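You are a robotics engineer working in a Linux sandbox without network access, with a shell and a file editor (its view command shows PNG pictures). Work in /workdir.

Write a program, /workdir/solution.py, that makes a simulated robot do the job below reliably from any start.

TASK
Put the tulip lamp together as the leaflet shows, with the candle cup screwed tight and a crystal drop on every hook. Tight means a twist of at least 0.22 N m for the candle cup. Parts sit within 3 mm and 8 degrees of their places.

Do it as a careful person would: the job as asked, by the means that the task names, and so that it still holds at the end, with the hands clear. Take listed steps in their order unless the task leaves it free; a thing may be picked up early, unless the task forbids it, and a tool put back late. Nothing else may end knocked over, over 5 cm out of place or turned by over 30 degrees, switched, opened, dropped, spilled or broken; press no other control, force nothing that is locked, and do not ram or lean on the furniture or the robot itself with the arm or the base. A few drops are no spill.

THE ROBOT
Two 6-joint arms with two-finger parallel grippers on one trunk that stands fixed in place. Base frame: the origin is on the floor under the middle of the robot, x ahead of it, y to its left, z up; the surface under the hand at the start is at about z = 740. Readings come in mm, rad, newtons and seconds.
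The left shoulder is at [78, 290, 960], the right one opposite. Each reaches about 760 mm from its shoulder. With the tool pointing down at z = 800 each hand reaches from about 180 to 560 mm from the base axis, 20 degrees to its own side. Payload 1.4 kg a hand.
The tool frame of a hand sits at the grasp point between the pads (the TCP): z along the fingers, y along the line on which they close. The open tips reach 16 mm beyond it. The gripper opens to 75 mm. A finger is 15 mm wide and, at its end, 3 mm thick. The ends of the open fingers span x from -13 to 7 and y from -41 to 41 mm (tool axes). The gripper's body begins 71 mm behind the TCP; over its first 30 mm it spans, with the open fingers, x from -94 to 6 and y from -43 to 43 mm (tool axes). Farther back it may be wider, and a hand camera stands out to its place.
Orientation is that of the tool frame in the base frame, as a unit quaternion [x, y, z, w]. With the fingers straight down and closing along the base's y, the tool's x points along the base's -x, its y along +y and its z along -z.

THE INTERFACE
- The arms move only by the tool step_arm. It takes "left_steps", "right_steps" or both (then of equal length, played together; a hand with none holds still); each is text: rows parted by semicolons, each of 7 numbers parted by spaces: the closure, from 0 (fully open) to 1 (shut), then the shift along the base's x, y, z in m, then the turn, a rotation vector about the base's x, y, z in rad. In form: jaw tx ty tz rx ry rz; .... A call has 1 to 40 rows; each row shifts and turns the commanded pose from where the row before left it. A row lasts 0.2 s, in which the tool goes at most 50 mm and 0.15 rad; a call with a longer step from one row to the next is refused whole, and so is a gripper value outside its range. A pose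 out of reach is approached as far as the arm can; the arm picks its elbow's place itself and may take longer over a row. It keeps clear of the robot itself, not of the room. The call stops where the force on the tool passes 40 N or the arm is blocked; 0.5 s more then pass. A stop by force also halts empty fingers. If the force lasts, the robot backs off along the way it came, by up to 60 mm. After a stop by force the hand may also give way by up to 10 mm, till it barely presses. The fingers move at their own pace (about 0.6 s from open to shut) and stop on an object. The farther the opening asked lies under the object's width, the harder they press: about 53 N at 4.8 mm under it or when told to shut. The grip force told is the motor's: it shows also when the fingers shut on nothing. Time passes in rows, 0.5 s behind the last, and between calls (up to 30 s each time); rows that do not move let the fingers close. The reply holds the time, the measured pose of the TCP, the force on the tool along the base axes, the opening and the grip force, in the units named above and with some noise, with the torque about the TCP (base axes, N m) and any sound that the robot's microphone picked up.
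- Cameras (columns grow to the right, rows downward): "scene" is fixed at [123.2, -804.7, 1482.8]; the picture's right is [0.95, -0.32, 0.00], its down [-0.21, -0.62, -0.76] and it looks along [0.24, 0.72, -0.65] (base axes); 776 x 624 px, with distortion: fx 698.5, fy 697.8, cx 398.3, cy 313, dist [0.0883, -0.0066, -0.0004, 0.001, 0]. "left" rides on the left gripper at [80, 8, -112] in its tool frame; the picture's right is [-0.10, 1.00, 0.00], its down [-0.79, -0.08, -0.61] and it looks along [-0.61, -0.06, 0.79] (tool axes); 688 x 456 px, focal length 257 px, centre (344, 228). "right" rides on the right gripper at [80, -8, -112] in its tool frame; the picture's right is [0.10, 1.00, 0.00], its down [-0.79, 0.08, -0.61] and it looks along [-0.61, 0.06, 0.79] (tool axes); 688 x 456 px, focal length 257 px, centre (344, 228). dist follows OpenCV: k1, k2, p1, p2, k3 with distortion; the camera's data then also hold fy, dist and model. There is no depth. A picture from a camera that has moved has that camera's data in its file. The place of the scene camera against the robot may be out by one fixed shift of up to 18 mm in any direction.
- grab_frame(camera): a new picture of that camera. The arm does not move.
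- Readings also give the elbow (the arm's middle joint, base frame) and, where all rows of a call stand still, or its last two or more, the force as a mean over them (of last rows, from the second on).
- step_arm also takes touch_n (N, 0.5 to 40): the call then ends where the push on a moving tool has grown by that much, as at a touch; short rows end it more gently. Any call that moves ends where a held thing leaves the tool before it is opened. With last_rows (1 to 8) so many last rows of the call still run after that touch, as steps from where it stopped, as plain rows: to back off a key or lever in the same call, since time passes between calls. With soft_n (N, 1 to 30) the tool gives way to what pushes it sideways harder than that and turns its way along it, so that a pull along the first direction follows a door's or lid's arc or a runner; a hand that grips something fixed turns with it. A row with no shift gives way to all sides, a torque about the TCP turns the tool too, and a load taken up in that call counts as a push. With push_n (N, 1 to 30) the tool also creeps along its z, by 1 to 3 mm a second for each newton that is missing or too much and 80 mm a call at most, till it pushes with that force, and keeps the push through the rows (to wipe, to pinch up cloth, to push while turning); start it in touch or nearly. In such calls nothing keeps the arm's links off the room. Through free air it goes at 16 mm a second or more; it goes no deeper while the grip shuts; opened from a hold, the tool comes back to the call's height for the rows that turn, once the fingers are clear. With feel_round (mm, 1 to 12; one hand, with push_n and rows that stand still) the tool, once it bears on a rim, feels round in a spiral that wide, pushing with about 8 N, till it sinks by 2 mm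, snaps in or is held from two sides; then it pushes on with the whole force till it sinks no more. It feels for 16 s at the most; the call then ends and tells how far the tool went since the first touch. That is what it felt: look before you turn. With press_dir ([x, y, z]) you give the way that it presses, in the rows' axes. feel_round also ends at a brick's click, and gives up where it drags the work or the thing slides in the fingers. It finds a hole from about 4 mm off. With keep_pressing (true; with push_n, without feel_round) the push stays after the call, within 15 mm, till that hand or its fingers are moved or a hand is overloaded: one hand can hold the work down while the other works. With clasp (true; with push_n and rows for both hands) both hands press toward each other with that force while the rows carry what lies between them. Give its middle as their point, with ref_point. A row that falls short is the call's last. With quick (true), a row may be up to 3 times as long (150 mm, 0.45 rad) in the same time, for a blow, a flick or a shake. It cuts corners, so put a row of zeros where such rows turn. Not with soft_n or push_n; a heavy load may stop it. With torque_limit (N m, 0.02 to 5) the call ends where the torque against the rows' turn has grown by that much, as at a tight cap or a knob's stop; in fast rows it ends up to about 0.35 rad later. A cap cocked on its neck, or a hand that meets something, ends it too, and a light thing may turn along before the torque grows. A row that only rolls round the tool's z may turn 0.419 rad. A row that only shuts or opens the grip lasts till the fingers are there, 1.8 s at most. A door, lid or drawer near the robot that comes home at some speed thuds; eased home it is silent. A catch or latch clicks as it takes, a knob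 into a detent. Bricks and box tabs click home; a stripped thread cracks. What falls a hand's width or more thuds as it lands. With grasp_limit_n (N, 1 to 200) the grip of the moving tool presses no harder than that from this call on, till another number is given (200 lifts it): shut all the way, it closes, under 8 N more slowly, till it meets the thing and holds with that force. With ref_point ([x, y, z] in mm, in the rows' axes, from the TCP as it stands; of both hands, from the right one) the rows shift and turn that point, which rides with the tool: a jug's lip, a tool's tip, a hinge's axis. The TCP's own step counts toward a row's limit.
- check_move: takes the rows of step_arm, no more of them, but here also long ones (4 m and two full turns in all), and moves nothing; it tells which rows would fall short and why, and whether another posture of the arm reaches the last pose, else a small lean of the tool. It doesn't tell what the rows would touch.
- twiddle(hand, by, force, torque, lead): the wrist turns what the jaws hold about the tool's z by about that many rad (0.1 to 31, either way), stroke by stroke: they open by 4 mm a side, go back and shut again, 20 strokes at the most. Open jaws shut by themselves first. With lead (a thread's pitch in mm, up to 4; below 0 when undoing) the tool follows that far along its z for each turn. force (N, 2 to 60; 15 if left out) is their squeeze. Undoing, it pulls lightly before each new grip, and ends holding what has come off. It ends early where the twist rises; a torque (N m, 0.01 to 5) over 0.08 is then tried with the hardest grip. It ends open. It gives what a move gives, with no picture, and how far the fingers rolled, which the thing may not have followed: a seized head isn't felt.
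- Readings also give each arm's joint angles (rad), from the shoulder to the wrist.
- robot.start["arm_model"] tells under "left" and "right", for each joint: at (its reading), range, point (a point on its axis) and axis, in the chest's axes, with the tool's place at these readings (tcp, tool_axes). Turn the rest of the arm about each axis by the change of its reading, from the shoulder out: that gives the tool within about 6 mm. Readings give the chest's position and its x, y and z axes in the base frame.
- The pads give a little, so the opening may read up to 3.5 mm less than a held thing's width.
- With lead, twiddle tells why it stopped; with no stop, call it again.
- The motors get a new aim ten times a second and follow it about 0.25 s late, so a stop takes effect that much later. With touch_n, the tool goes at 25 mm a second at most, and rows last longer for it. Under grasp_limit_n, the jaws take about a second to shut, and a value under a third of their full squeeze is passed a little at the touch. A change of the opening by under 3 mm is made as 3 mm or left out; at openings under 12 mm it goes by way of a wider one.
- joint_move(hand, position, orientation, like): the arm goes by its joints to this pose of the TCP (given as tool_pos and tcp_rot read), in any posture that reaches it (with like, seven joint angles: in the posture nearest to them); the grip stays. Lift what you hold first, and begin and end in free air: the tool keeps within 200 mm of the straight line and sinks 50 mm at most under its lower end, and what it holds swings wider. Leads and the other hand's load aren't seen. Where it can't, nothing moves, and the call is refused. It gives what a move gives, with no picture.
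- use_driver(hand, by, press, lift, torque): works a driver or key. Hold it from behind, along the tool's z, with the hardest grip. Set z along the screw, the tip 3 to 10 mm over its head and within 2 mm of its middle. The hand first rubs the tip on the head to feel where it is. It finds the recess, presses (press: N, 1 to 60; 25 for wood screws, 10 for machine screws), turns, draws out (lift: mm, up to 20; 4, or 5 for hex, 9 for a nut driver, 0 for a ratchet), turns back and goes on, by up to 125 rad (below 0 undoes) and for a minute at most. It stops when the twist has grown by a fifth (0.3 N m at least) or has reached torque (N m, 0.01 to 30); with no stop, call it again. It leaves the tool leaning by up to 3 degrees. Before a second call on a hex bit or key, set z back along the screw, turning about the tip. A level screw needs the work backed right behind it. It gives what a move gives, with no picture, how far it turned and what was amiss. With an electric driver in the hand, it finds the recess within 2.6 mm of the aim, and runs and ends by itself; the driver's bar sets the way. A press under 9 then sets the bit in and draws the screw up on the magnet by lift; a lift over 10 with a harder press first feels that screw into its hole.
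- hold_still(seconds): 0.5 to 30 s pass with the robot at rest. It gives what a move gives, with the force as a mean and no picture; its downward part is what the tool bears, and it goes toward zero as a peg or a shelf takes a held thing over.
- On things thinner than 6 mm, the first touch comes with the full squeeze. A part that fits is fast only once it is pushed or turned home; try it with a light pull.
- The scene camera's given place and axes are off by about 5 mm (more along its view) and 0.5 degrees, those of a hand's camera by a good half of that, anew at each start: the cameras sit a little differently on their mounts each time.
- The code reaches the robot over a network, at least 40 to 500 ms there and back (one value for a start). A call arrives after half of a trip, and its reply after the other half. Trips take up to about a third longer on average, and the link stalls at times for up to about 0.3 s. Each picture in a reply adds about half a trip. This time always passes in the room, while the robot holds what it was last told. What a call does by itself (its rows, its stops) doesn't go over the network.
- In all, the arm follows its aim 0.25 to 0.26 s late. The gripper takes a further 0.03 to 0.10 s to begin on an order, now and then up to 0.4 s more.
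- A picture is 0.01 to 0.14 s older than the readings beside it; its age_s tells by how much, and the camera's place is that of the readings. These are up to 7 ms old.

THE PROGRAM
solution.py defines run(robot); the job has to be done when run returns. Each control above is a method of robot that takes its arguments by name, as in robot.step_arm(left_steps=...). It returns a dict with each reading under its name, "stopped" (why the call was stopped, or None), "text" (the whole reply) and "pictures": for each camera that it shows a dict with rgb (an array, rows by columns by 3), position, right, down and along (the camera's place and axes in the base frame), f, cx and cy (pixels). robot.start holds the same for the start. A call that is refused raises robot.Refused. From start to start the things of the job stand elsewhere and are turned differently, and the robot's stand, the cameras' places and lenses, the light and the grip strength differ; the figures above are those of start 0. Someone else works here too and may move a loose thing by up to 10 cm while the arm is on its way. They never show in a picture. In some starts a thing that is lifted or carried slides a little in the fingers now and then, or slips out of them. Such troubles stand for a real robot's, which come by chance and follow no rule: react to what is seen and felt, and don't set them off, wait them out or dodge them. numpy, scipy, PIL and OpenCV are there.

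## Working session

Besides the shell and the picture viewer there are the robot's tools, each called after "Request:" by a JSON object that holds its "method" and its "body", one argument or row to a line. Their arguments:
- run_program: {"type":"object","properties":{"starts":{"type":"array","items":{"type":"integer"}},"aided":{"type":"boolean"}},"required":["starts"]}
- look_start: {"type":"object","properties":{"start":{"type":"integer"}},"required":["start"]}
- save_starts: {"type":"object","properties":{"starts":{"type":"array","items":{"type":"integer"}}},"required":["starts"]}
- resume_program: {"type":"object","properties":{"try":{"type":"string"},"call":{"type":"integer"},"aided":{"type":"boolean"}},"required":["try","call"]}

Start 0 reads:
clock: 0.0
left_tool_pos: [300.1, 147.5, 962.5]
left_tcp_rot: [0.004, 1.0, 0.002, 0.004]
left_wrist_force: [-0.3, -0.4, -0.4]
left_moment: [0.0, 0.0, 0.01]
left_opening: 75.0
left_gripper_force: 0.0
left_joint angles: [0.497, 0.188, 0.0, 1.686, 1.262, 1.578, 0.489]
left_elbow: [121.2, 267.0, 1218.9]
right_tool_pos: [301.5, -138.1, 962.7]
right_tcp_rot: [-0.005, 1.0, 0.006, -0.001]
right_wrist_force: [-0.6, -1.0, -0.3]
right_moment: [-0.03, 0.0, 0.03]
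right_opening: 75.0
right_gripper_force: 0.2
right_joint angles: [0.511, 0.211, 0.0, 1.66, 1.267, 1.559, 0.501]
right_elbow: [126.0, -263.0, 1218.0]
chest position: [-0.0, 0.0, 959.9]
chest axes: [[1.0, 0.0, 0.0], [0.0, 1.0, 0.0], [0.0, 0.0, 1.0]]
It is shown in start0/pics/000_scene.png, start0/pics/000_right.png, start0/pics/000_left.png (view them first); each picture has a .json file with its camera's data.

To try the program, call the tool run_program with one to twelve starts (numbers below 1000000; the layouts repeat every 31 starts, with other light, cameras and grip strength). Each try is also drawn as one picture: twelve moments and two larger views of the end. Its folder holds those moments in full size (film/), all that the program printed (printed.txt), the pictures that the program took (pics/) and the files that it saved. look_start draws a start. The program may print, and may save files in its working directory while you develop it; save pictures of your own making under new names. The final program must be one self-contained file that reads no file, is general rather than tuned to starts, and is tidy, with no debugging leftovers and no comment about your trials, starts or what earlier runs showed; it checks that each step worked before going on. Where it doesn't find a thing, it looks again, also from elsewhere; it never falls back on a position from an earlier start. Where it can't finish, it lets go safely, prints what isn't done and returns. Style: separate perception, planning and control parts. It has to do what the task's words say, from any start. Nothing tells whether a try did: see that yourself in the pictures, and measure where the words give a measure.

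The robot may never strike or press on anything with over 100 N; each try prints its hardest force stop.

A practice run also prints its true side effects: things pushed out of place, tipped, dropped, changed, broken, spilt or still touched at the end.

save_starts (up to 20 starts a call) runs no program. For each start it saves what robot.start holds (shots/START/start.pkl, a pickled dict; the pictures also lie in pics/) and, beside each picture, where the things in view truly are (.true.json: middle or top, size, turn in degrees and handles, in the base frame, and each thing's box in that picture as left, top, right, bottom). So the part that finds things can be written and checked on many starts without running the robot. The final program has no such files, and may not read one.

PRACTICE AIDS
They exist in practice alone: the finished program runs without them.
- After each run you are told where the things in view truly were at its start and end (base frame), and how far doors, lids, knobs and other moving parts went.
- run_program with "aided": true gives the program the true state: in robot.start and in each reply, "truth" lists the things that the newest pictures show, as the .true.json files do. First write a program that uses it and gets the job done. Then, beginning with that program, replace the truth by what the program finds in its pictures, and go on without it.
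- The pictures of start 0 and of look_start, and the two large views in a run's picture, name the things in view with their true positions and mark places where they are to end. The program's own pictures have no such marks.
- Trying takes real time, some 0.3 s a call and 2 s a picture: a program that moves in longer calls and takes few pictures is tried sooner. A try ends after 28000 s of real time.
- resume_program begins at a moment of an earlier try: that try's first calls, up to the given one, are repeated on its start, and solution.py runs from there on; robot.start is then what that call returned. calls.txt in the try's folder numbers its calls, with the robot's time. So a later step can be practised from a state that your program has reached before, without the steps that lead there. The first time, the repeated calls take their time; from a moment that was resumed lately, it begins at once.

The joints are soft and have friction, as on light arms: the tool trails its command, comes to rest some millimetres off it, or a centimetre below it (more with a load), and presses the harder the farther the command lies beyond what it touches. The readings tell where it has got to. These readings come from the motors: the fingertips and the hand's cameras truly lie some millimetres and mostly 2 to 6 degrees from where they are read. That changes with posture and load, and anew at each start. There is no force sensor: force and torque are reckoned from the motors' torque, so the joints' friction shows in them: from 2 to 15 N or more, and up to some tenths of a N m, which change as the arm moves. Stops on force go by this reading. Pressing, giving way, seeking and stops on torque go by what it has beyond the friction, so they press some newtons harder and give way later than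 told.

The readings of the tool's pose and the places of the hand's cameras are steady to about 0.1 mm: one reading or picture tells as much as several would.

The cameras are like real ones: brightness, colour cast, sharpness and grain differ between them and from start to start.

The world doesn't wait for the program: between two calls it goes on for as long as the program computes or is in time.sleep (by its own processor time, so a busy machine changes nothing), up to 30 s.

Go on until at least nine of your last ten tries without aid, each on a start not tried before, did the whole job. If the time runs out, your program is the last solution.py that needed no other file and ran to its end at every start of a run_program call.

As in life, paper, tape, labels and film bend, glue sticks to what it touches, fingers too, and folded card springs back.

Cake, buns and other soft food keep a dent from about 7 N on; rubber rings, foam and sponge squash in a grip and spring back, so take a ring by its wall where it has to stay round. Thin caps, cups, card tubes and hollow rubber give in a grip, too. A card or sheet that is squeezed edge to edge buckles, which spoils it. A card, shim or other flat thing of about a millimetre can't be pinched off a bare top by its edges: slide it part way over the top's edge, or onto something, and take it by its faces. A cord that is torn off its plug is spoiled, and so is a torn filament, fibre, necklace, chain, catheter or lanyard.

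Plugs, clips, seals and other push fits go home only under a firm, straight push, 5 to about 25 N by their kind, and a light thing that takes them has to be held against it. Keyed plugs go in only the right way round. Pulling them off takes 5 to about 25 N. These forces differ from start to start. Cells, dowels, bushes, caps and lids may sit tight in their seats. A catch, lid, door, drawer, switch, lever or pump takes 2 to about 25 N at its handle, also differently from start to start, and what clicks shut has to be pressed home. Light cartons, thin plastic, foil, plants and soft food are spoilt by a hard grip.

```bash
cd /workdir; ls -laR . | head -50; cat start0/pics/*.json; nproc; free -g; python3 -c "import cv2, scipy, numpy; print(cv2.__version__, scipy.__version__, numpy.__version__)"; python3 --version
```

```text
.:
total 16
drwxr-xr-x  4 agent agent 4096 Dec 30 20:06 .
drwxr-xr-x 22 root  root  4096 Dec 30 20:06 ..
drwxr-xr-x  2 agent agent 4096 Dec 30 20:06 pics
drwxr-xr-x  3 agent agent 4096 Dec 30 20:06 start0

./pics:
total 8
drwxr-xr-x 2 agent agent 4096 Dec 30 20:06 .
drwxr-xr-x 4 agent agent 4096 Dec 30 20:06 ..

./start0:
total 12
drwxr-xr-x 3 agent agent 4096 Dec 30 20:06 .
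drwxr-xr-x 4 agent agent 4096 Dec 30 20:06 ..
drwxr-xr-x 2 agent agent 4096 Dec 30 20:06 pics

./start0/pics:
total 1364
drwxr-xr-x 2 agent agent   4096 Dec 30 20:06 .
drwxr-xr-x 3 agent agent   4096 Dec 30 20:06 ..
-rw-r--r-- 1 agent agent    195 Jan  1  1970 000_left.json
-rw-r--r-- 1 agent agent 366059 Jan  1  1970 000_left.png
-rw-r--r-- 1 agent agent    196 Jan  1  1970 000_right.json
-rw-r--r-- 1 agent agent 374191 Jan  1  1970 000_right.png
-rw-r--r-- 1 agent agent    275 Jan  1  1970 000_scene.json
-rw-r--r-- 1 agent agent 628303 Jan  1  1970 000_scene.png
{"position": [219.3, 155.9, 1073.2], "right": [0.106, 0.9944, 0.005], "down": [0.7807, -0.0864, 0.6189], "along": [0.6159, -0.0617, -0.7855], "f": 256.6, "cx": 344.0, "cy": 228.0, "age_s": 0.019}{"position": [221.7, -149.0, 1075.8], "right": [-0.1077, 0.9942, 0.012], "down": [0.7867, 0.0778, 0.6125], "along": [0.6079, 0.0754, -0.7904], "f": 256.6, "cx": 344.0, "cy": 228.0, "age_s": 0.025}{"position": [123.2, -804.7, 1482.8], "right": [0.9477, -0.3193, 0.0], "down": [-0.2074, -0.6155, -0.7604], "along": [0.2428, 0.7206, -0.6495], "f": 698.5, "cx": 398.3, "cy": 313.0, "fy": 697.8, "dist": [0.0883, -0.0066, -0.0004, 0.001, 0], "model": "radial", "age_s": 0.044}2
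               total        used        free      shared  buff/cache   available
Mem:               3           0           3           0           0           3
Swap:              0           0           0
4.12.0 1.16.1 2.3.5
Python 3.13.15
```

View /workdir/start0/pics/000_scene.png

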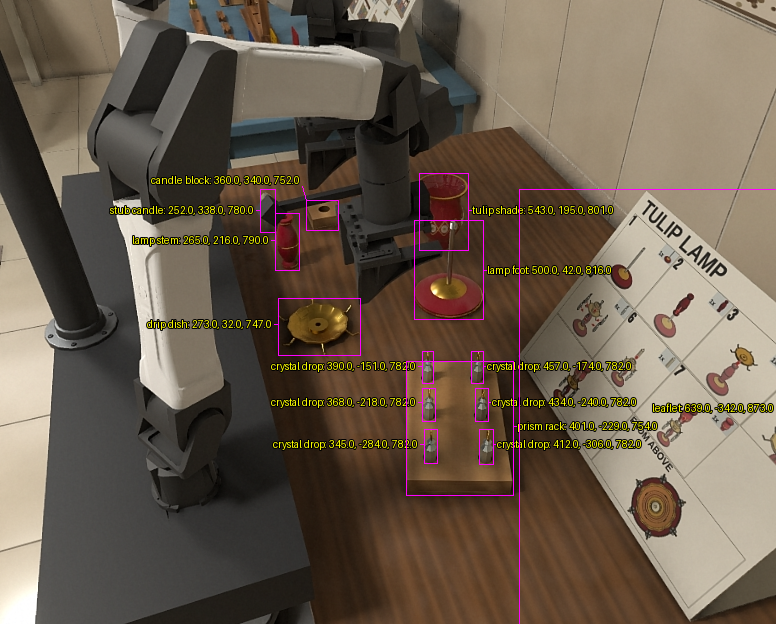

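View /workdir/start0/pics/000_right.png

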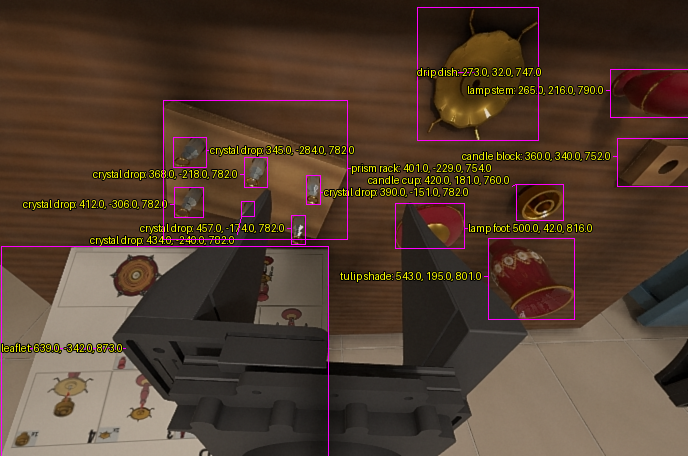

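View /workdir/start0/pics/000_left.png

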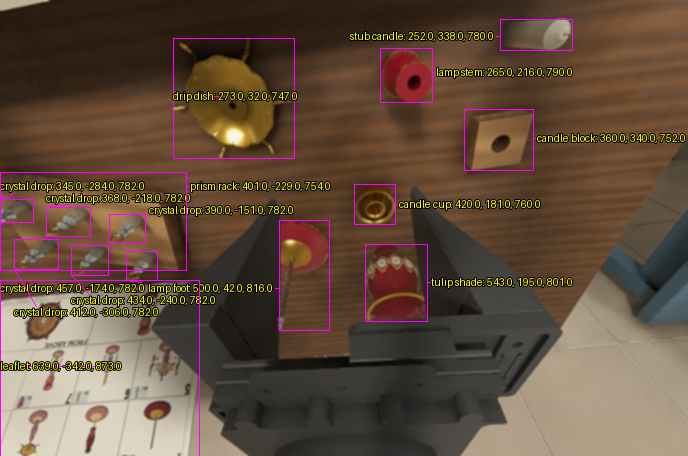

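Request:
{"method": "save_starts", "body": {
  "starts": [0,1,2,3,4,5,6,7,8,9,10,11,12,13,14,15,16,17,18,19]
}}

```text
shots/0: start.pkl, pics/000_scene.true.json, pics/000_right.true.json, pics/000_left.true.json
shots/1: start.pkl, pics/000_scene.true.json, pics/000_right.true.json, pics/000_left.true.json
shots/2: start.pkl, pics/000_scene.true.json, pics/000_right.true.json, pics/000_left.true.json
shots/3: start.pkl, pics/000_scene.true.json, pics/000_right.true.json, pics/000_left.true.json
shots/4: start.pkl, pics/000_scene.true.json, pics/000_right.true.json, pics/000_left.true.json
shots/5: start.pkl, pics/000_scene.true.json, pics/000_right.true.json, pics/000_left.true.json
shots/6: start.pkl, pics/000_scene.true.json, pics/000_right.true.json, pics/000_left.true.json
shots/7: start.pkl, pics/000_scene.true.json, pics/000_right.true.json, pics/000_left.true.json
shots/8: start.pkl, pics/000_scene.true.json, pics/000_right.true.json, pics/000_left.true.json
shots/9: start.pkl, pics/000_scene.true.json, pics/000_right.true.json, pics/000_left.true.json
shots/10: start.pkl, pics/000_scene.true.json, pics/000_right.true.json, pics/000_left.true.json
shots/11: start.pkl, pics/000_scene.true.json, pics/000_right.true.json, pics/000_left.true.json
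shots/12: start.pkl, pics/000_scene.true.json, pics/000_right.true.json, pics/000_left.true.json
shots/13: start.pkl, pics/000_scene.true.json, pics/000_right.true.json, pics/000_left.true.json
shots/14: start.pkl, pics/000_scene.true.json, pics/000_right.true.json, pics/000_left.true.json
shots/15: start.pkl, pics/000_scene.true.json, pics/000_right.true.json, pics/000_left.true.json
shots/16: start.pkl, pics/000_scene.true.json, pics/000_right.true.json, pics/000_left.true.json
shots/17: start.pkl, pics/000_scene.true.json, pics/000_right.true.json, pics/000_left.true.json
shots/18: start.pkl, pics/000_scene.true.json, pics/000_right.true.json, pics/000_left.true.json
shots/19: start.pkl, pics/000_scene.true.json, pics/000_right.true.json, pics/000_left.true.json
```

```bash
cd /workdir; ls -R shots/0; cat shots/0/pics/000_scene.true.json; echo; python3 -c "
import pickle
d=pickle.load(open('shots/0/start.pkl','rb'))
for k,v in d.items():
    if k=='pictures':
        for c,p in v.items():
            print(c,{a:(b if a!='rgb' else b.shape) for a,b in p.items()})
    else: print(k,repr(v))
"
```

```text
shots/0:
pics
start.pkl

shots/0/pics:
000_left.json
000_left.png
000_left.true.json
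000_right.json
000_right.png
000_right.true.json
000_scene.json
000_scene.png
000_scene.true.json
{"time_s": 0.0, "things": [{"name": "lamp foot", "centre": [500.0, 42.0, 816.0], "size": [116.0, 116.0, 152.0], "yaw": -99.0, "tilt": 0, "foot_top_z": [740.0, 892.0], "box": [414, 220, 483, 319]}, {"name": "lamp stem", "centre": [265.0, 216.0, 790.0], "size": [40.0, 40.0, 100.0], "yaw": 54.0, "tilt": 0, "foot_top_z": [740.0, 840.0], "box": [275, 213, 299, 270]}, {"name": "drip dish", "centre": [273.0, 32.0, 747.0], "size": [142.0, 125.0, 14.0], "yaw": 25.0, "tilt": 0, "foot_top_z": [740.0, 754.0], "box": [278, 298, 360, 355]}, {"name": "crystal drop", "centre": [390.0, -151.0, 782.0], "size": [16.0, 16.0, 74.0], "yaw": -19.0, "tilt": 0, "foot_top_z": [745.0, 819.0], "box": [422, 351, 433, 383]}, {"name": "crystal drop", "centre": [368.0, -218.0, 782.0], "size": [16.0, 16.0, 74.0], "yaw": -19.0, "tilt": 0, "foot_top_z": [745.0, 819.0], "box": [422, 388, 435, 421]}, {"name": "crystal drop", "centre": [345.0, -284.0, 782.0], "size": [16.0, 16.0, 74.0], "yaw": -19.0, "tilt": 0, "foot_top_z": [745.0, 819.0], "box": [424, 429, 437, 463]}, {"name": "crystal drop", "centre": [457.0, -174.0, 782.0], "size": [16.0, 16.0, 74.0], "yaw": -19.0, "tilt": 0, "foot_top_z": [745.0, 819.0], "box": [471, 351, 483, 383]}, {"name": "crystal drop", "centre": [434.0, -240.0, 782.0], "size": [16.0, 16.0, 74.0], "yaw": -19.0, "tilt": 0, "foot_top_z": [745.0, 819.0], "box": [475, 388, 488, 421]}, {"name": "crystal drop", "centre": [412.0, -306.0, 782.0], "size": [16.0, 16.0, 74.0], "yaw": -19.0, "tilt": 0, "foot_top_z": [745.0, 819.0], "box": [479, 429, 493, 464]}, {"name": "stub candle", "centre": [252.0, 338.0, 780.0], "size": [20.0, 20.0, 80.0], "yaw": 146.0, "tilt": 0, "foot_top_z": [740.0, 820.0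], "box": [260, 189, 275, 232]}, {"name": "tulip shade", "centre": [543.0, 195.0, 801.0], "size": [88.0, 84.0, 122.0], "yaw": -86.0, "tilt": 0, "foot_top_z": [740.0, 862.0], "box": [419, 173, 468, 250]}, {"name": "candle cup", "centre": [420.0, 181.0, 760.0], "size": [55.0, 55.0, 41.0], "yaw": -102.0, "tilt": 0, "foot_top_z": [740.0, 781.0]}, {"name": "prism rack", "centre": [401.0, -229.0, 754.0], "size": [210.0, 130.0, 28.0], "yaw": -109.0, "tilt": 0, "foot_top_z": [740.0, 768.0], "box": [406, 361, 513, 495]}, {"name": "candle block", "centre": [360.0, 340.0, 752.0], "size": [60.0, 60.0, 25.0], "yaw": -90.0, "tilt": 0, "foot_top_z": [740.0, 765.0], "box": [306, 200, 338, 230]}, {"name": "leaflet", "centre": [639.0, -342.0, 873.0], "size": [420.0, 193.0, 265.0], "yaw": -91.0, "tilt": 0, "foot_top_z": [740.0, 1005.0], "box": [519, 189, 804, 626]}]}
stopped None
text 'clock: 0.0\nleft_tool_pos: [300.1, 147.5, 962.5]\nleft_tcp_rot: [0.004, 1.0, 0.002, 0.004]\nleft_wrist_force: [-0.3, -0.4, -0.4]\nleft_moment: [0.0, 0.0, 0.01]\nleft_opening: 75.0\nleft_gripper_force: 0.0\nleft_joint angles: [0.497, 0.188, 0.0, 1.686, 1.262, 1.578, 0.489]\nleft_elbow: [121.2, 267.0, 1218.9]\nright_tool_pos: [301.5, -138.1, 962.7]\nright_tcp_rot: [-0.005, 1.0, 0.006, -0.001]\nright_wrist_force: [-0.6, -1.0, -0.3]\nright_moment: [-0.03, 0.0, 0.03]\nright_opening: 75.0\nright_gripper_force: 0.2\nright_joint angles: [0.511, 0.211, 0.0, 1.66, 1.267, 1.559, 0.501]\nright_elbow: [126.0, -263.0, 1218.0]\nchest position: [-0.0, 0.0, 959.9]\nchest axes: [[1.0, 0.0, 0.0], [0.0, 1.0, 0.0], [0.0, 0.0, 1.0]]'
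clock 0.0
left_tool_pos [300.1, 147.5, 962.5]
left_tcp_rot [0.004, 1.0, 0.002, 0.004]
left_wrist_force [-0.3, -0.4, -0.4]
left_moment [0.0, 0.0, 0.01]
left_opening 75.0
left_gripper_force 0.0
left_joint angles [0.497, 0.188, 0.0, 1.686, 1.262, 1.578, 0.489]
left_elbow [121.2, 267.0, 1218.9]
right_tool_pos [301.5, -138.1, 962.7]
right_tcp_rot [-0.005, 1.0, 0.006, -0.001]
right_wrist_force [-0.6, -1.0, -0.3]
right_moment [-0.03, 0.0, 0.03]
right_opening 75.0
right_gripper_force 0.2
right_joint angles [0.511, 0.211, 0.0, 1.66, 1.267, 1.559, 0.501]
right_elbow [126.0, -263.0, 1218.0]
chest position [-0.0, 0.0, 959.9]
chest axes [[1.0, 0.0, 0.0], [0.0, 1.0, 0.0], [0.0, 0.0, 1.0]]
scene {'position': array([ 123.2, -804.7, 1482.8]), 'right': array([ 0.9477, -0.3193,  0.    ]), 'down': array([-0.2074, -0.6155, -0.7604]), 'along': array([ 0.2428,  0.7206, -0.6495]), 'f': 698.5, 'cx': 398.3, 'cy': 313.0, 'fy': 697.8, 'dist': array([ 0.0883, -0.0066, -0.0004,  0.001 ,  0.    ]), 'model': 'radial', 'age_s': 0.044, 'rgb': (624, 776, 3)}
right {'position': array([ 221.7, -149. , 1075.8]), 'right': array([-0.1077,  0.9942,  0.012 ]), 'down': array([0.7867, 0.0778, 0.6125]), 'along': array([ 0.6079,  0.0754, -0.7904]), 'f': 256.6, 'cx': 344.0, 'cy': 228.0, 'age_s': 0.025, 'rgb': (456, 688, 3)}
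left {'position': array([ 219.3,  155.9, 1073.2]), 'right': array([0.106 , 0.9944, 0.005 ]), 'down': array([ 0.7807, -0.0864,  0.6189]), 'along': array([ 0.6159, -0.0617, -0.7855]), 'f': 256.6, 'cx': 344.0, 'cy': 228.0, 'age_s': 0.019, 'rgb': (456, 688, 3)}
arm_model {'left': {'at': [0.49777, 0.18902, 0.0, 1.68529, 1.26205, 1.57848, 0.48869], 'range': [[-2.58309, 3.01942], [-1.53589, 2.05949], [0.0, 0.0], [0.03491, 3.05433], [-1.53589, 1.53589], [0.03491, 3.10669], [-2.05949, 2.05949]], 'point': [[60.0, 300.0, -40.9], [77.6, 290.4, 0.0], [77.6, 290.4, 0.0], [121.2, 266.7, 259.3], [342.4, 146.5, 243.3], [377.4, 127.5, 169.5], [343.0, 146.5, 134.0]], 'axis': [[0.0, 0.0, -1.0], [0.4774, 0.8787, 0.0], [0.0, 0.0, 0.0], [0.4774, 0.8787, 0.0], [0.4774, 0.8787, 0.0], [0.8787, -0.4774, 0.0051], [-0.0082, -0.0043, 1.0]], 'slides': [False, False, False, False, False, False, False], 'tcp': [300.1, 147.5, 2.6], 'tool_axes': [[-0.9999, 0.0091, -0.0081], [0.0091, 1.0, 0.0043], [0.0082, 0.0043, -1.0]]}, 'right': {'at': [0.51051, 0.21188, 0.0, 1.65911, 1.26624, 1.55893, 0.50091], 'range': [[-2.58309, 3.01942], [-1.53589, 2.05949], [0.0, 0.0], [0.03491, 3.05433], [-1.53589, 1.53589], [0.03491, 3.10669], [-2.05949, 2.05949]], 'point': [[60.0, -300.0, -40.9], [77.4, -290.2, 0.0], [77.4, -290.2, 0.0], [125.9, -263.1, 258.1], [345.5, -140.0, 243.0], [380.3, -120.6, 169.2], [345.8, -139.5, 133.7]], 'axis': [[0.0, 0.0, 1.0], [-0.4887, 0.8725, 0.0], [0.0, 0.0, 0.0], [-0.4887, 0.8725, 0.0], [-0.4887, 0.8725, 0.0], [-0.8725, -0.4887, -0.0045], [-0.0019, 0.0125, -0.9999]], 'slides': [False, False, False, False, False, False, False], 'tcp': [301.5, -138.2, 2.8], 'tool_axes': [[-1.0, -0.0097, 0.0017], [-0.0097, 0.9999, 0.0125], [-0.0019, 0.0125, -0.9999]]}}
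```

Request:
{"method": "save_starts", "body": {
  "starts": [20,21,22,23,24,25,26,27,28,29,30]
}}

```text
shots/20: start.pkl, pics/000_scene.true.json, pics/000_right.true.json, pics/000_left.true.json
shots/21: start.pkl, pics/000_scene.true.json, pics/000_right.true.json, pics/000_left.true.json
shots/22: start.pkl, pics/000_scene.true.json, pics/000_right.true.json, pics/000_left.true.json
shots/23: start.pkl, pics/000_scene.true.json, pics/000_right.true.json, pics/000_left.true.json
shots/24: start.pkl, pics/000_scene.true.json, pics/000_right.true.json, pics/000_left.true.json
shots/25: start.pkl, pics/000_scene.true.json, pics/000_right.true.json, pics/000_left.true.json
shots/26: start.pkl, pics/000_scene.true.json, pics/000_right.true.json, pics/000_left.true.json
shots/27: start.pkl, pics/000_scene.true.json, pics/000_right.true.json, pics/000_left.true.json
shots/28: start.pkl, pics/000_scene.true.json, pics/000_right.true.json, pics/000_left.true.json
shots/29: start.pkl, pics/000_scene.true.json, pics/000_right.true.json, pics/000_left.true.json
shots/30: start.pkl, pics/000_scene.true.json, pics/000_right.true.json, pics/000_left.true.json
```

```bash
cd /workdir; mkdir -p tools view; cat > tools/montage.py <<'EOF'
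import sys, cv2, numpy as np
def montage(imgs, cols, scale=1.0):
    imgs=[cv2.resize(i,None,fx=scale,fy=scale,interpolation=cv2.INTER_AREA if scale<1 else cv2.INTER_CUBIC) for i in imgs]
    h=max(i.shape[0] for i in imgs); w=max(i.shape[1] for i in imgs)
    rows=(len(imgs)+cols-1)//cols
    out=np.zeros((rows*h,cols*w,3),np.uint8)
    for k,i in enumerate(imgs):
        r,c=divmod(k,cols); out[r*h:r*h+i.shape[0],c*w:c*w+i.shape[1]]=i
    return out
if __name__=='__main__':
    out=sys.argv[1]; cols=int(sys.argv[2]); sc=float(sys.argv[3])
    cv2.imwrite(out,montage([cv2.imread(f) for f in sys.argv[4:]],cols,sc))
EOF
python3 tools/montage.py view/m1.png 3 0.8 shots/{1,2,3,4,5,6}/pics/000_scene.png
python3 - <<'EOF'
import json,glob
for s in range(31):
    T={}
    for c in ('scene','left','right'):
        for t in json.load(open(f'/workdir/shots/{s}/pics/000_{c}.true.json'))['things']:
            T[(t['name'],tuple(t['centre']))]=t
    print(s, '; '.join(f"{t['name'].split()[-1]} {int(t['centre'][0])},{int(t['centre'][1])} y{int(t['yaw'])}" for k,t in sorted(T.items()) if t['name']!='crystal drop'), sum(k[0]=='crystal drop' for k in T))
EOF
```

```text
0 block 360,340 y-90; cup 420,181 y-102; dish 273,32 y25; foot 500,42 y-99; stem 265,216 y54; leaflet 639,-342 y-91; rack 401,-229 y-109; candle 252,338 y146; shade 543,195 y-86 6
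1 block 410,390 y-90; cup 519,21 y-176; dish 330,28 y-111; foot 564,-89 y173; stem 483,98 y134; leaflet 771,-214 y-89; rack 403,-258 y-86; candle 448,284 y117; shade 548,395 y-6 6
2 block 410,290 y-90; cup 602,130 y-88; dish 464,61 y-152; foot 336,-152 y-57; stem 649,-91 y166; leaflet 727,-351 y-89; rack 521,-368 y-101; candle 483,244 y-136; shade 615,224 y179 6
3 block 510,340 y-90; cup 418,368 y74; dish 455,140 y60; foot 481,-65 y-78; stem 656,-22 y131; rack 482,-350 y-71; candle 661,170 y-17; shade 658,261 y162 6
4 block 460,390 y-90; cup 354,388 y20; dish 345,48 y-45; foot 522,-60 y98; stem 626,98 y-160; rack 425,-290 y-85; candle 542,113 y4; shade 385,250 y-48 6
5 block 560,340 y-90; cup 462,-10 y3; dish 491,148 y-1; foot 654,14 y-11; stem 467,322 y135; rack 500,-311 y-96; candle 659,202 y6; shade 811,266 y31 6
6 block 460,290 y-90; cup 563,406 y28; dish 397,86 y156; foot 476,-161 y98; stem 570,323 y8; rack 391,-372 y-59; candle 339,264 y106; shade 599,166 y-70 6
7 block 460,340 y-90; cup 458,201 y23; dish 437,-23 y-48; foot 650,-17 y-24; stem 627,142 y60; rack 485,-269 y-105; candle 565,290 y99; shade 336,252 y8 6
8 block 460,240 y-90; cup 508,342 y-180; dish 391,52 y-91; foot 606,-233 y71; stem 532,56 y-83; rack 379,-393 y-100; candle 488,139 y-7; shade 665,144 y-55 6
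9 block 510,440 y-90; cup 389,353 y53; dish 441,47 y126; foot 660,134 y143; stem 580,-64 y144; rack 430,-236 y-85; candle 507,255 y172; shade 391,246 y-164 6
10 block 460,340 y-90; cup 417,228 y-84; dish 325,-97 y27; foot 516,-18 y-152; stem 720,92 y-56; rack 526,-324 y-78; candle 344,414 y177; shade 522,144 y77 6
11 cup 378,439 y-106; dish 339,147 y144; foot 609,-151 y56; stem 468,-45 y162; rack 440,-222 y-90; candle 686,76 y127; shade 597,35 y-155 6
12 block 460,340 y-90; cup 368,313 y-29; dish 361,-30 y23; foot 543,-15 y-105; stem 378,201 y13; rack 395,-278 y-109; candle 642,12 y172; shade 641,184 y107 6
13 cup 482,-72 y148; dish 698,-21 y-21; foot 762,-322 y-99; stem 744,-202 y-5; rack 529,-321 y-92; candle 531,323 y12; shade 536,88 y-71 6
14 block 360,440 y-90; cup 356,339 y-68; dish 297,166 y-161; foot 484,61 y-87; stem 487,420 y-123; leaflet 681,-288 y-106; rack 391,-225 y-111; candle 677,241 y-44; shade 479,219 y47 6
15 block 510,340 y-90; cup 457,92 y97; dish 386,-85 y144; foot 668,19 y140; stem 524,-138 y111; rack 433,-333 y-67; candle 510,-6 y20; shade 395,264 y-57 6
16 block 460,240 y-90; cup 348,179 y-36; dish 411,28 y-89; foot 448,-168 y75; stem 567,112 y-172; rack 414,-368 y-83; candle 508,154 y14; shade 630,-99 y27 6
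17 block 360,340 y-90; cup 589,275 y113; dish 277,31 y-7; foot 281,-125 y-91; stem 511,-74 y35; rack 443,-363 y-70; candle 394,231 y48; shade 626,157 y-120 6
18 block 560,340 y-90; cup 589,183 y-7; dish 450,-125 y-99; foot 621,-69 y5; stem 666,47 y-125; rack 474,-339 y-97; candle 454,239 y59; shade 507,59 y6 6
19 cup 388,310 y-146; dish 557,56 y-174; foot 482,-119 y-93; stem 613,-176 y144; rack 442,-354 y-62; candle 622,303 y173; shade 751,110 y-144 6
20 block 510,390 y-90; cup 372,220 y-178; dish 422,-38 y-163; foot 593,-75 y91; stem 676,70 y15; rack 477,-312 y-93; candle 418,354 y-94; shade 503,226 y-19 6
21 block 410,390 y-90; cup 552,371 y-16; dish 362,41 y-1; foot 545,3 y-136; stem 336,230 y-91; leaflet 763,-295 y-94; rack 500,-337 y-112; candle 358,279 y-139; shade 543,193 y-102 6
22 block 460,340 y-90; cup 523,449 y-36; dish 420,119 y16; foot 362,-105 y167; stem 566,336 y-132; leaflet 753,-351 y-91; rack 526,-311 y-76; candle 295,249 y-80; shade 593,34 y133 6
23 block 360,290 y-90; cup 216,216 y1; dish 376,60 y83; foot 419,-108 y91; stem 303,-118 y118; leaflet 644,-379 y-91; rack 430,-310 y-82; candle 221,-116 y167; shade 538,163 y-33 6
24 block 410,440 y-90; cup 289,287 y11; dish 317,138 y101; foot 496,66 y-59; stem 411,351 y-170; rack 353,-254 y-70; candle 262,352 y133; shade 535,333 y174 6
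25 block 360,440 y-90; cup 519,192 y100; dish 295,208 y100; foot 474,-16 y-146; stem 542,274 y-63; rack 479,-260 y-57; candle 269,422 y158; shade 502,389 y-157 6
26 block 410,390 y-90; cup 487,105 y-57; dish 345,188 y93; foot 602,19 y87; stem 399,480 y-179; rack 460,-271 y-122; candle 471,244 y-66; shade 592,290 y-43 6
27 block 410,440 y-90; cup 353,223 y93; dish 301,69 y39; foot 483,5 y88; stem 467,171 y-31; rack 475,-215 y-120; candle 269,395 y-68; shade 645,373 y77 6
28 block 460,340 y-90; cup 409,252 y-39; dish 374,121 y89; foot 492,-57 y-28; stem 485,62 y-167; rack 567,-280 y-90; candle 351,324 y-111; shade 578,412 y64 6
29 block 460,340 y-90; cup 479,233 y-126; dish 403,59 y129; foot 591,-81 y159; stem 578,398 y-115; rack 490,-302 y-89; candle 398,269 y61; shade 605,113 y-156 6
30 block 510,190 y-90; cup 353,-110 y-87; dish 483,30 y-146; foot 517,-156 y-15; stem 681,-142 y169; rack 453,-436 y-54; candle 580,188 y-62; shade 725,-48 y-176 6
```

View /workdir/view/m1.png

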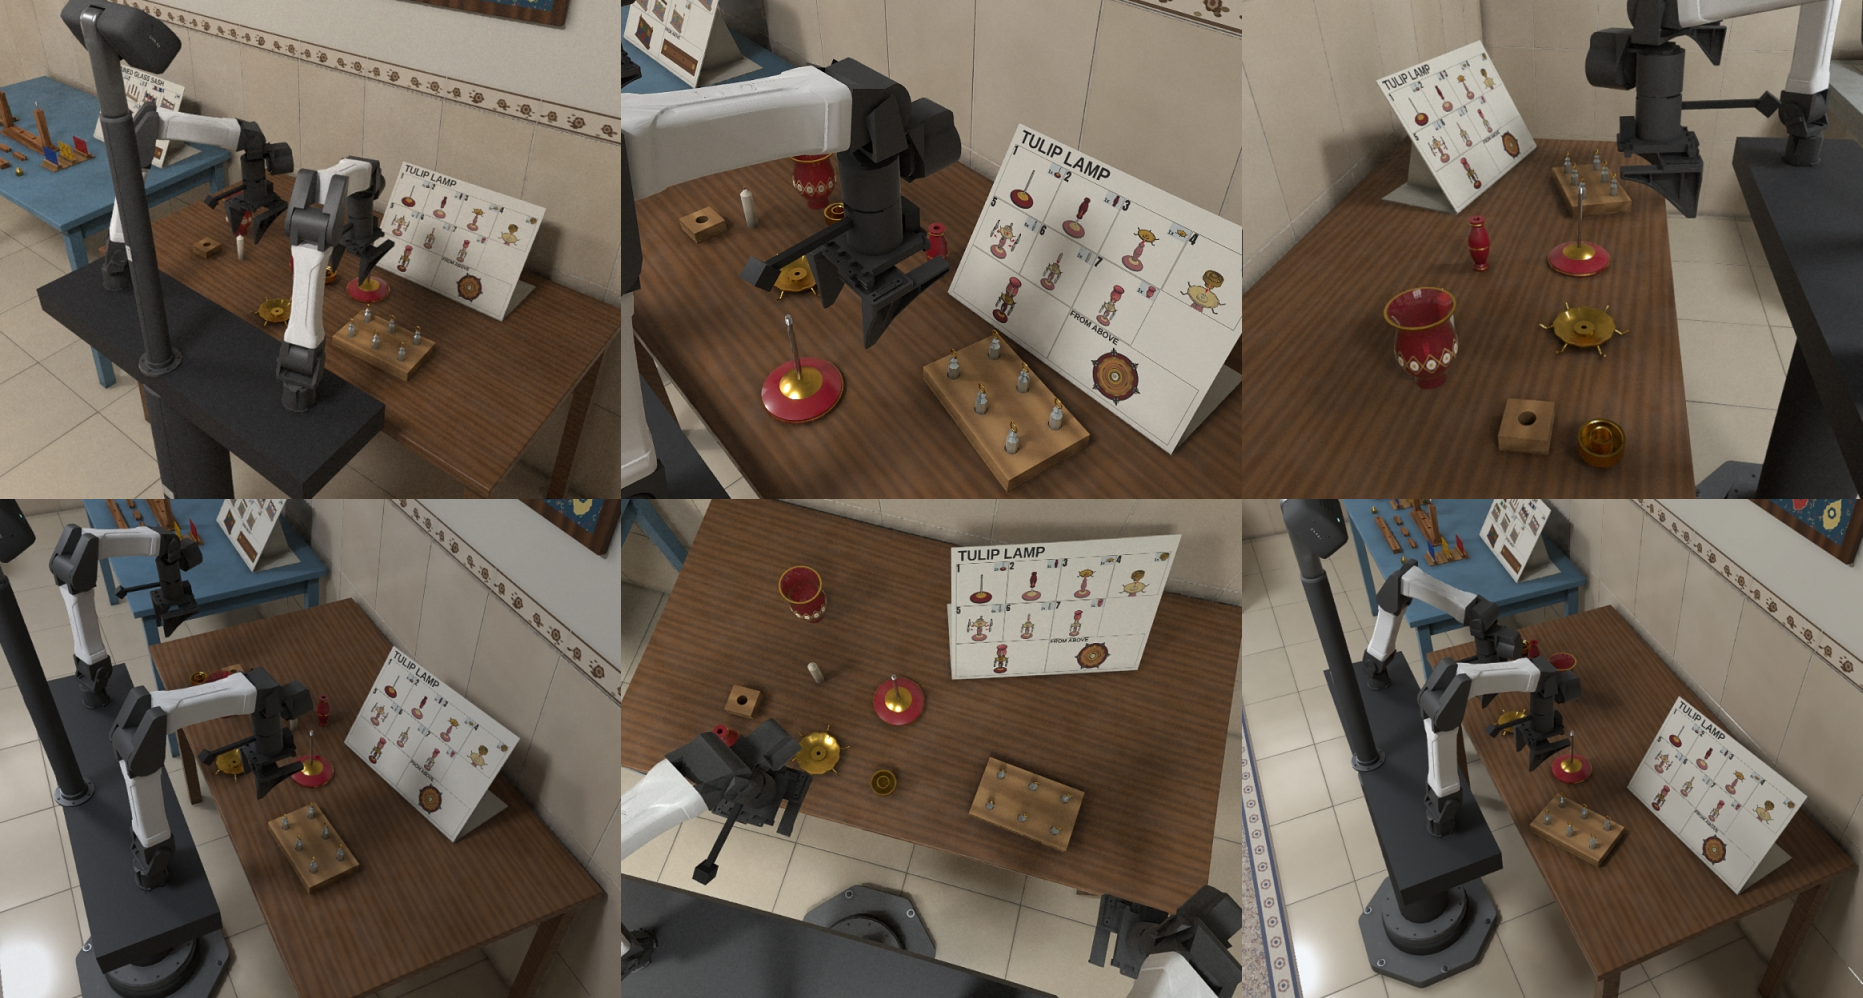

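```bash
cd /workdir; python3 tools/montage.py view/m2.png 4 0.62 shots/{7,8,9,10,11,12,13,14,15,16,17,18}/pics/000_scene.png; python3 tools/montage.py view/m3.png 4 0.62 shots/{19,20,21,22,23,24,25,26,27,28,29,30}/pics/000_scene.png
python3 - <<'EOF'
import cv2
im=cv2.imread('/workdir/shots/2/pics/000_scene.png')[140:580,390:776]
cv2.imwrite('/workdir/view/l.png',cv2.resize(im,None,fx=3,fy=3,interpolation=cv2.INTER_CUBIC))
EOF
```

```text
(no output)
```

View /workdir/view/m2.png

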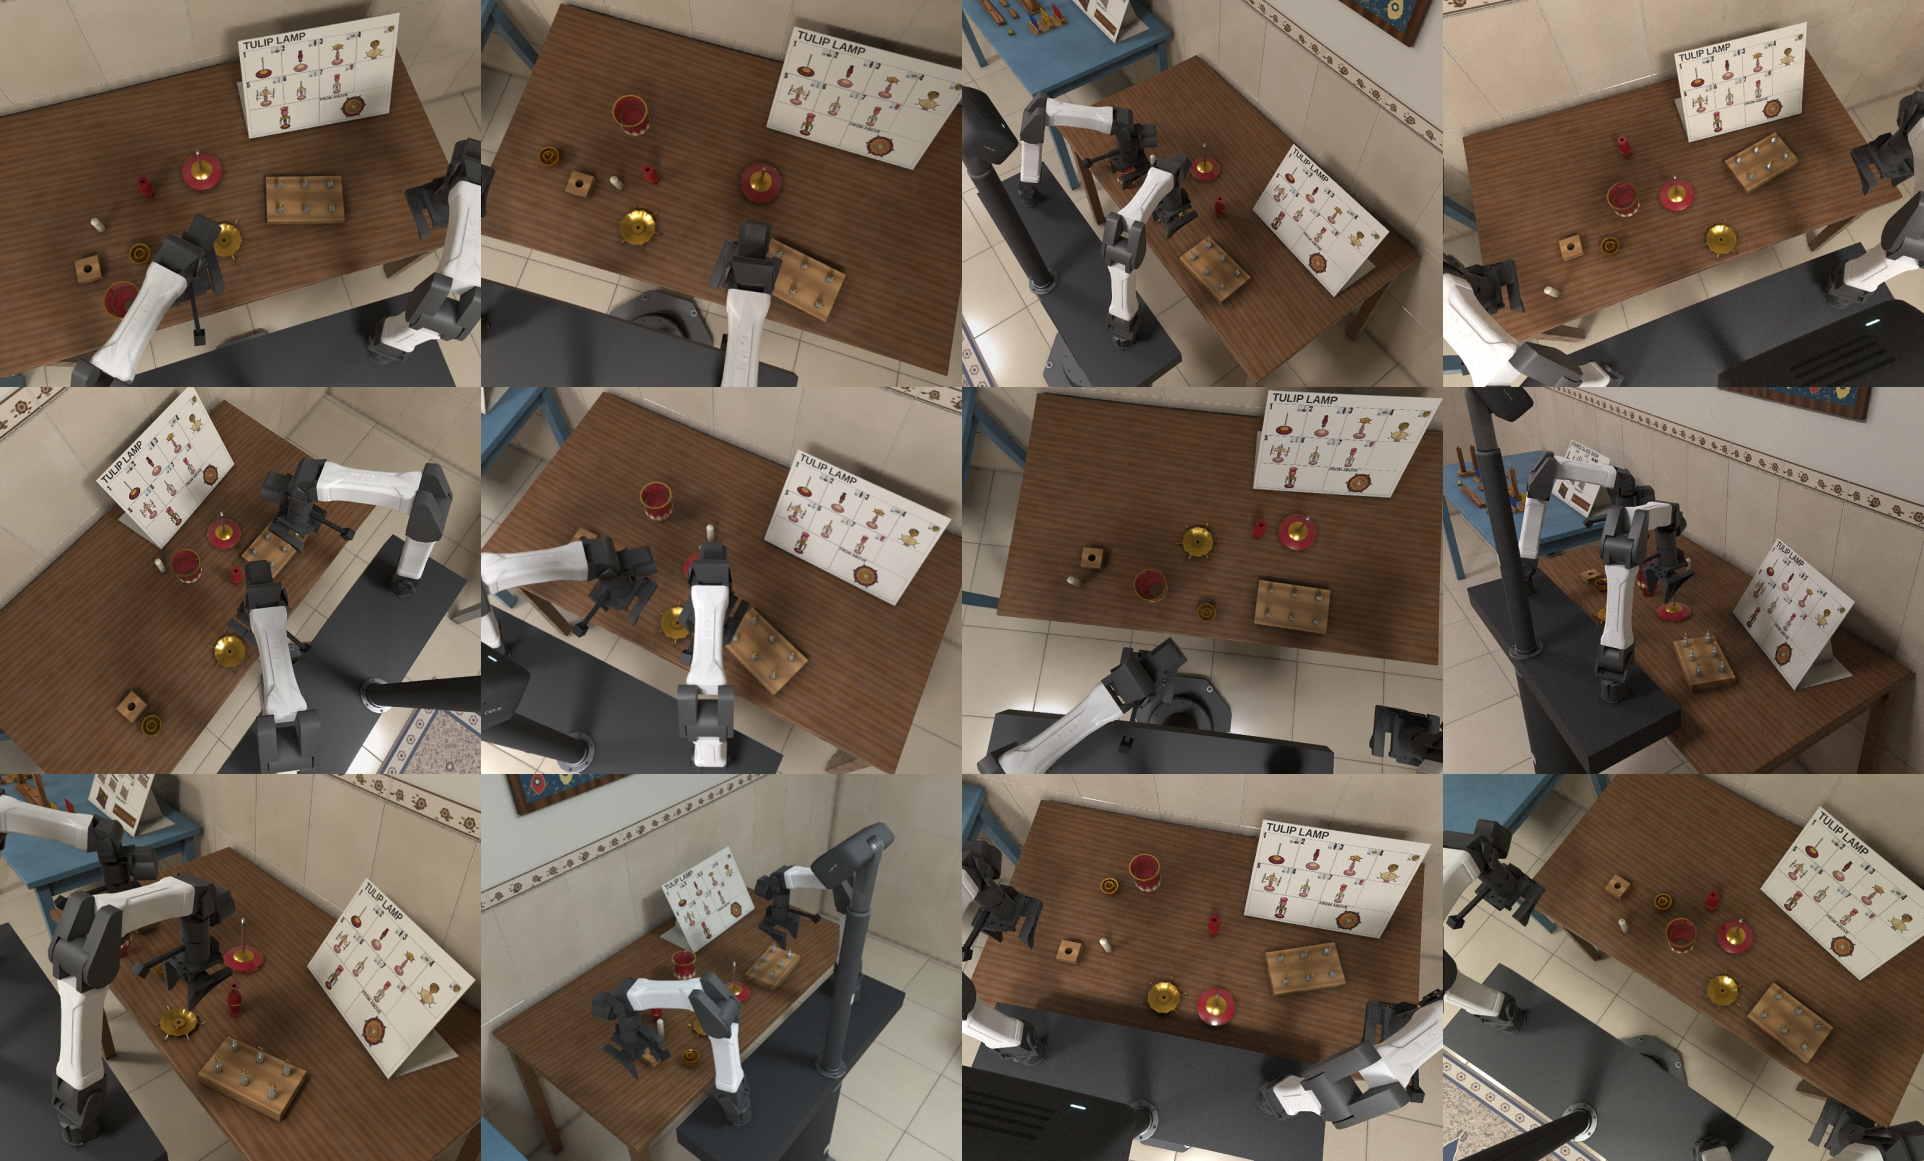

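View /workdir/view/m3.png

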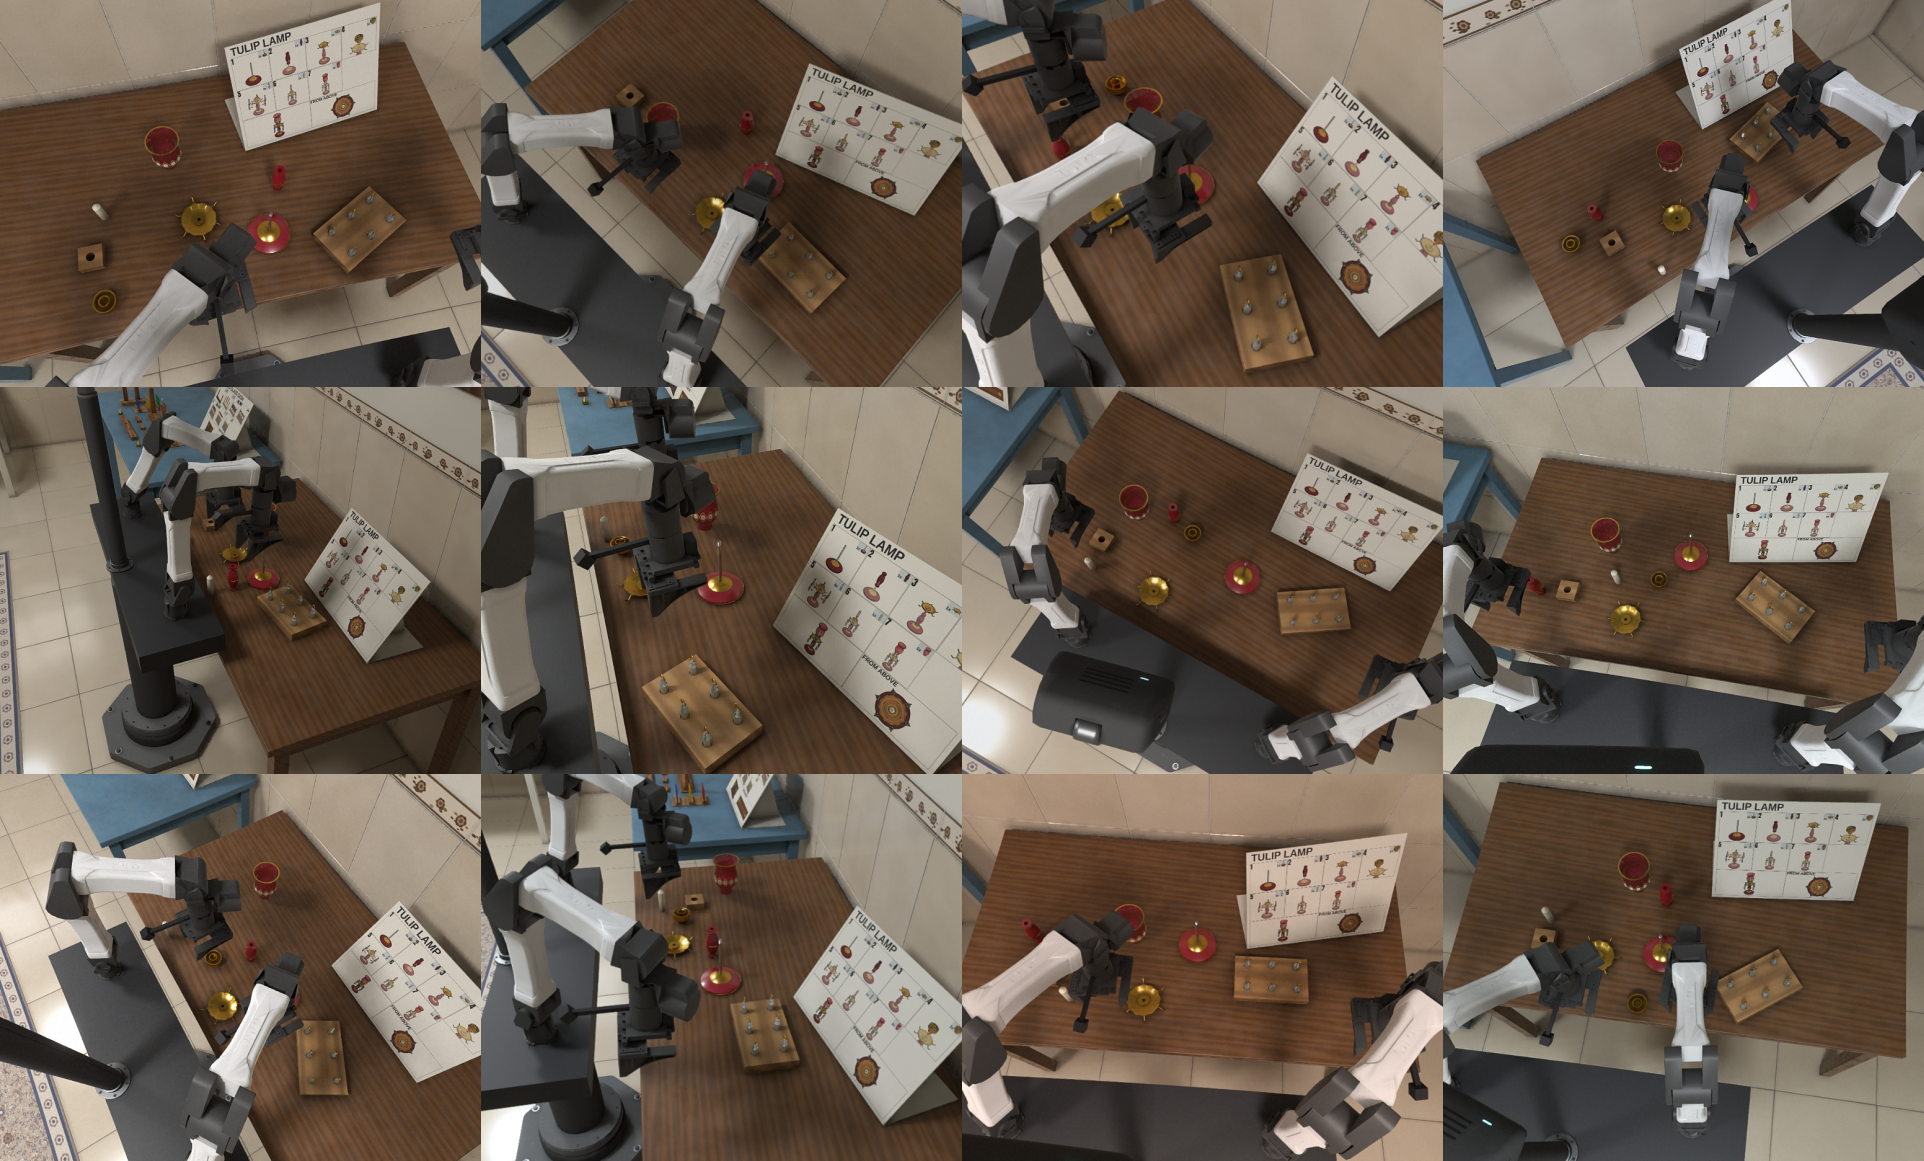

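View /workdir/view/l.png

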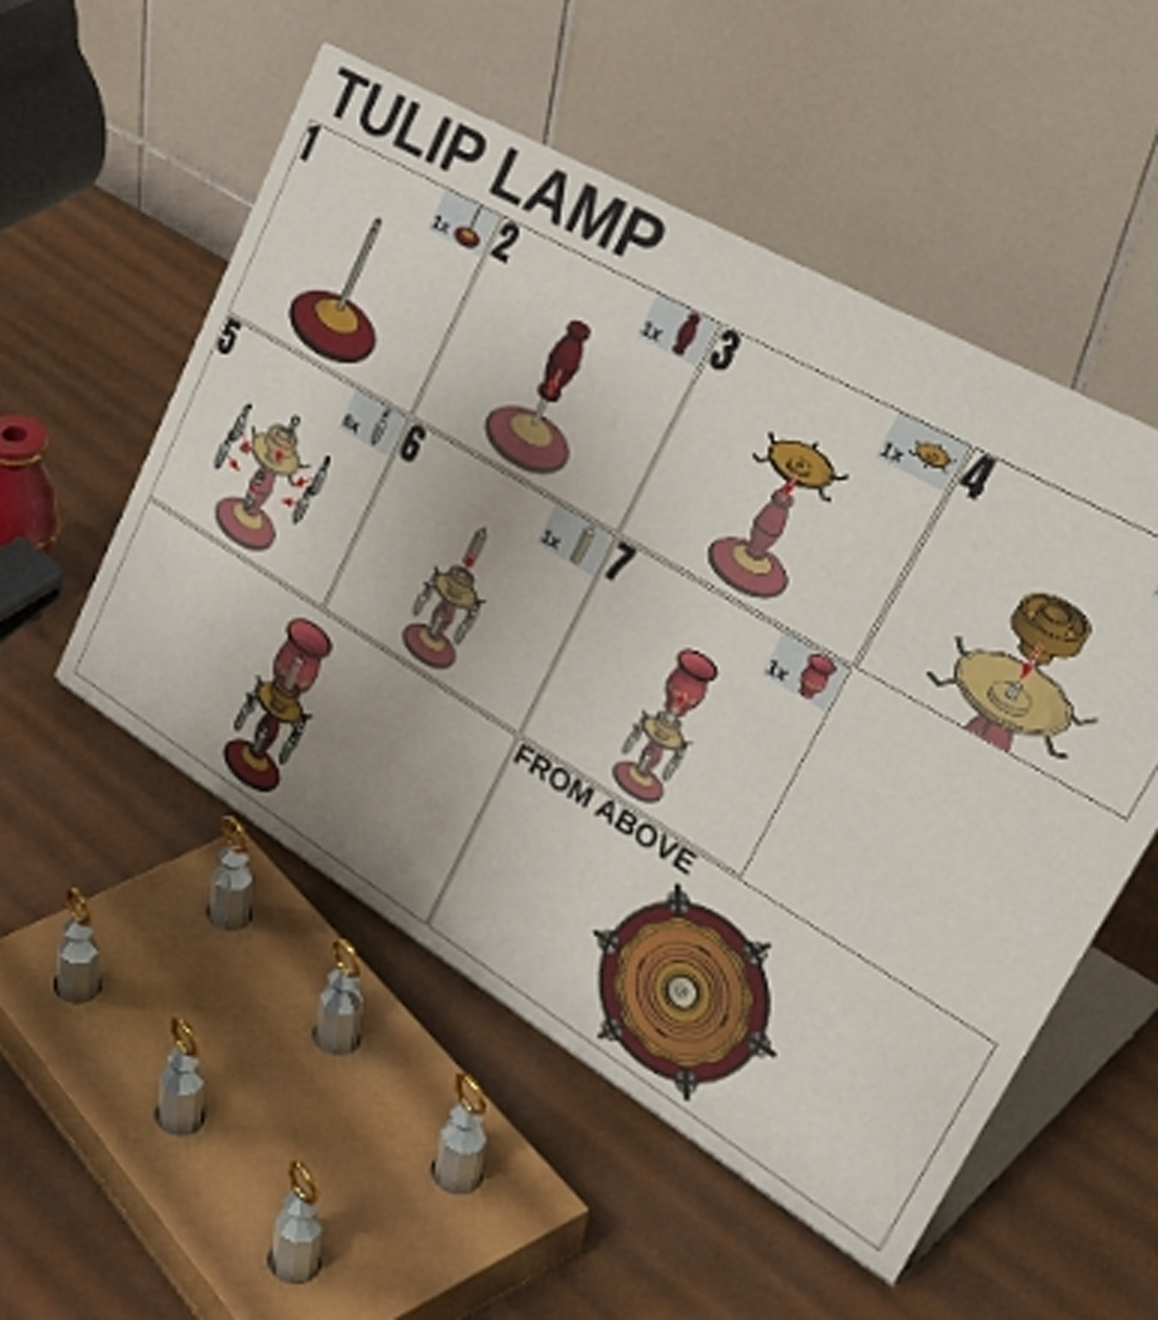

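```bash
cd /workdir; cat > solution.py <<'EOF'
import time, numpy as np
def run(robot):
    print([a for a in dir(robot) if not a.startswith('__')])
    def t(name, **k):
        t0=time.time()
        try:
            r=getattr(robot,name)(**k)
        except robot.Refused as e:
            print(name,'REFUSED',e); return None
        print('---',name,k,'wall %.2f'%(time.time()-t0), list(r.keys()), list(r.get('pictures',{}).keys()))
        print(r['text'])
        return r
    r=t('step_arm',left_steps='0 0.02 0 0 0 0 0; 0 0.02 0 0 0 0 0')
    r=t('grab_frame',camera='left')
    r=t('check_move',left_steps='0 0.5 0 0 0 0 0')
    r=t('hold_still',seconds=0.5)
    r=t('joint_move',hand='left',position=[400,250,950],orientation=[0,1,0,0])
    if r: print(r.get('truth'))
EOF
```

```text
(no output)
```

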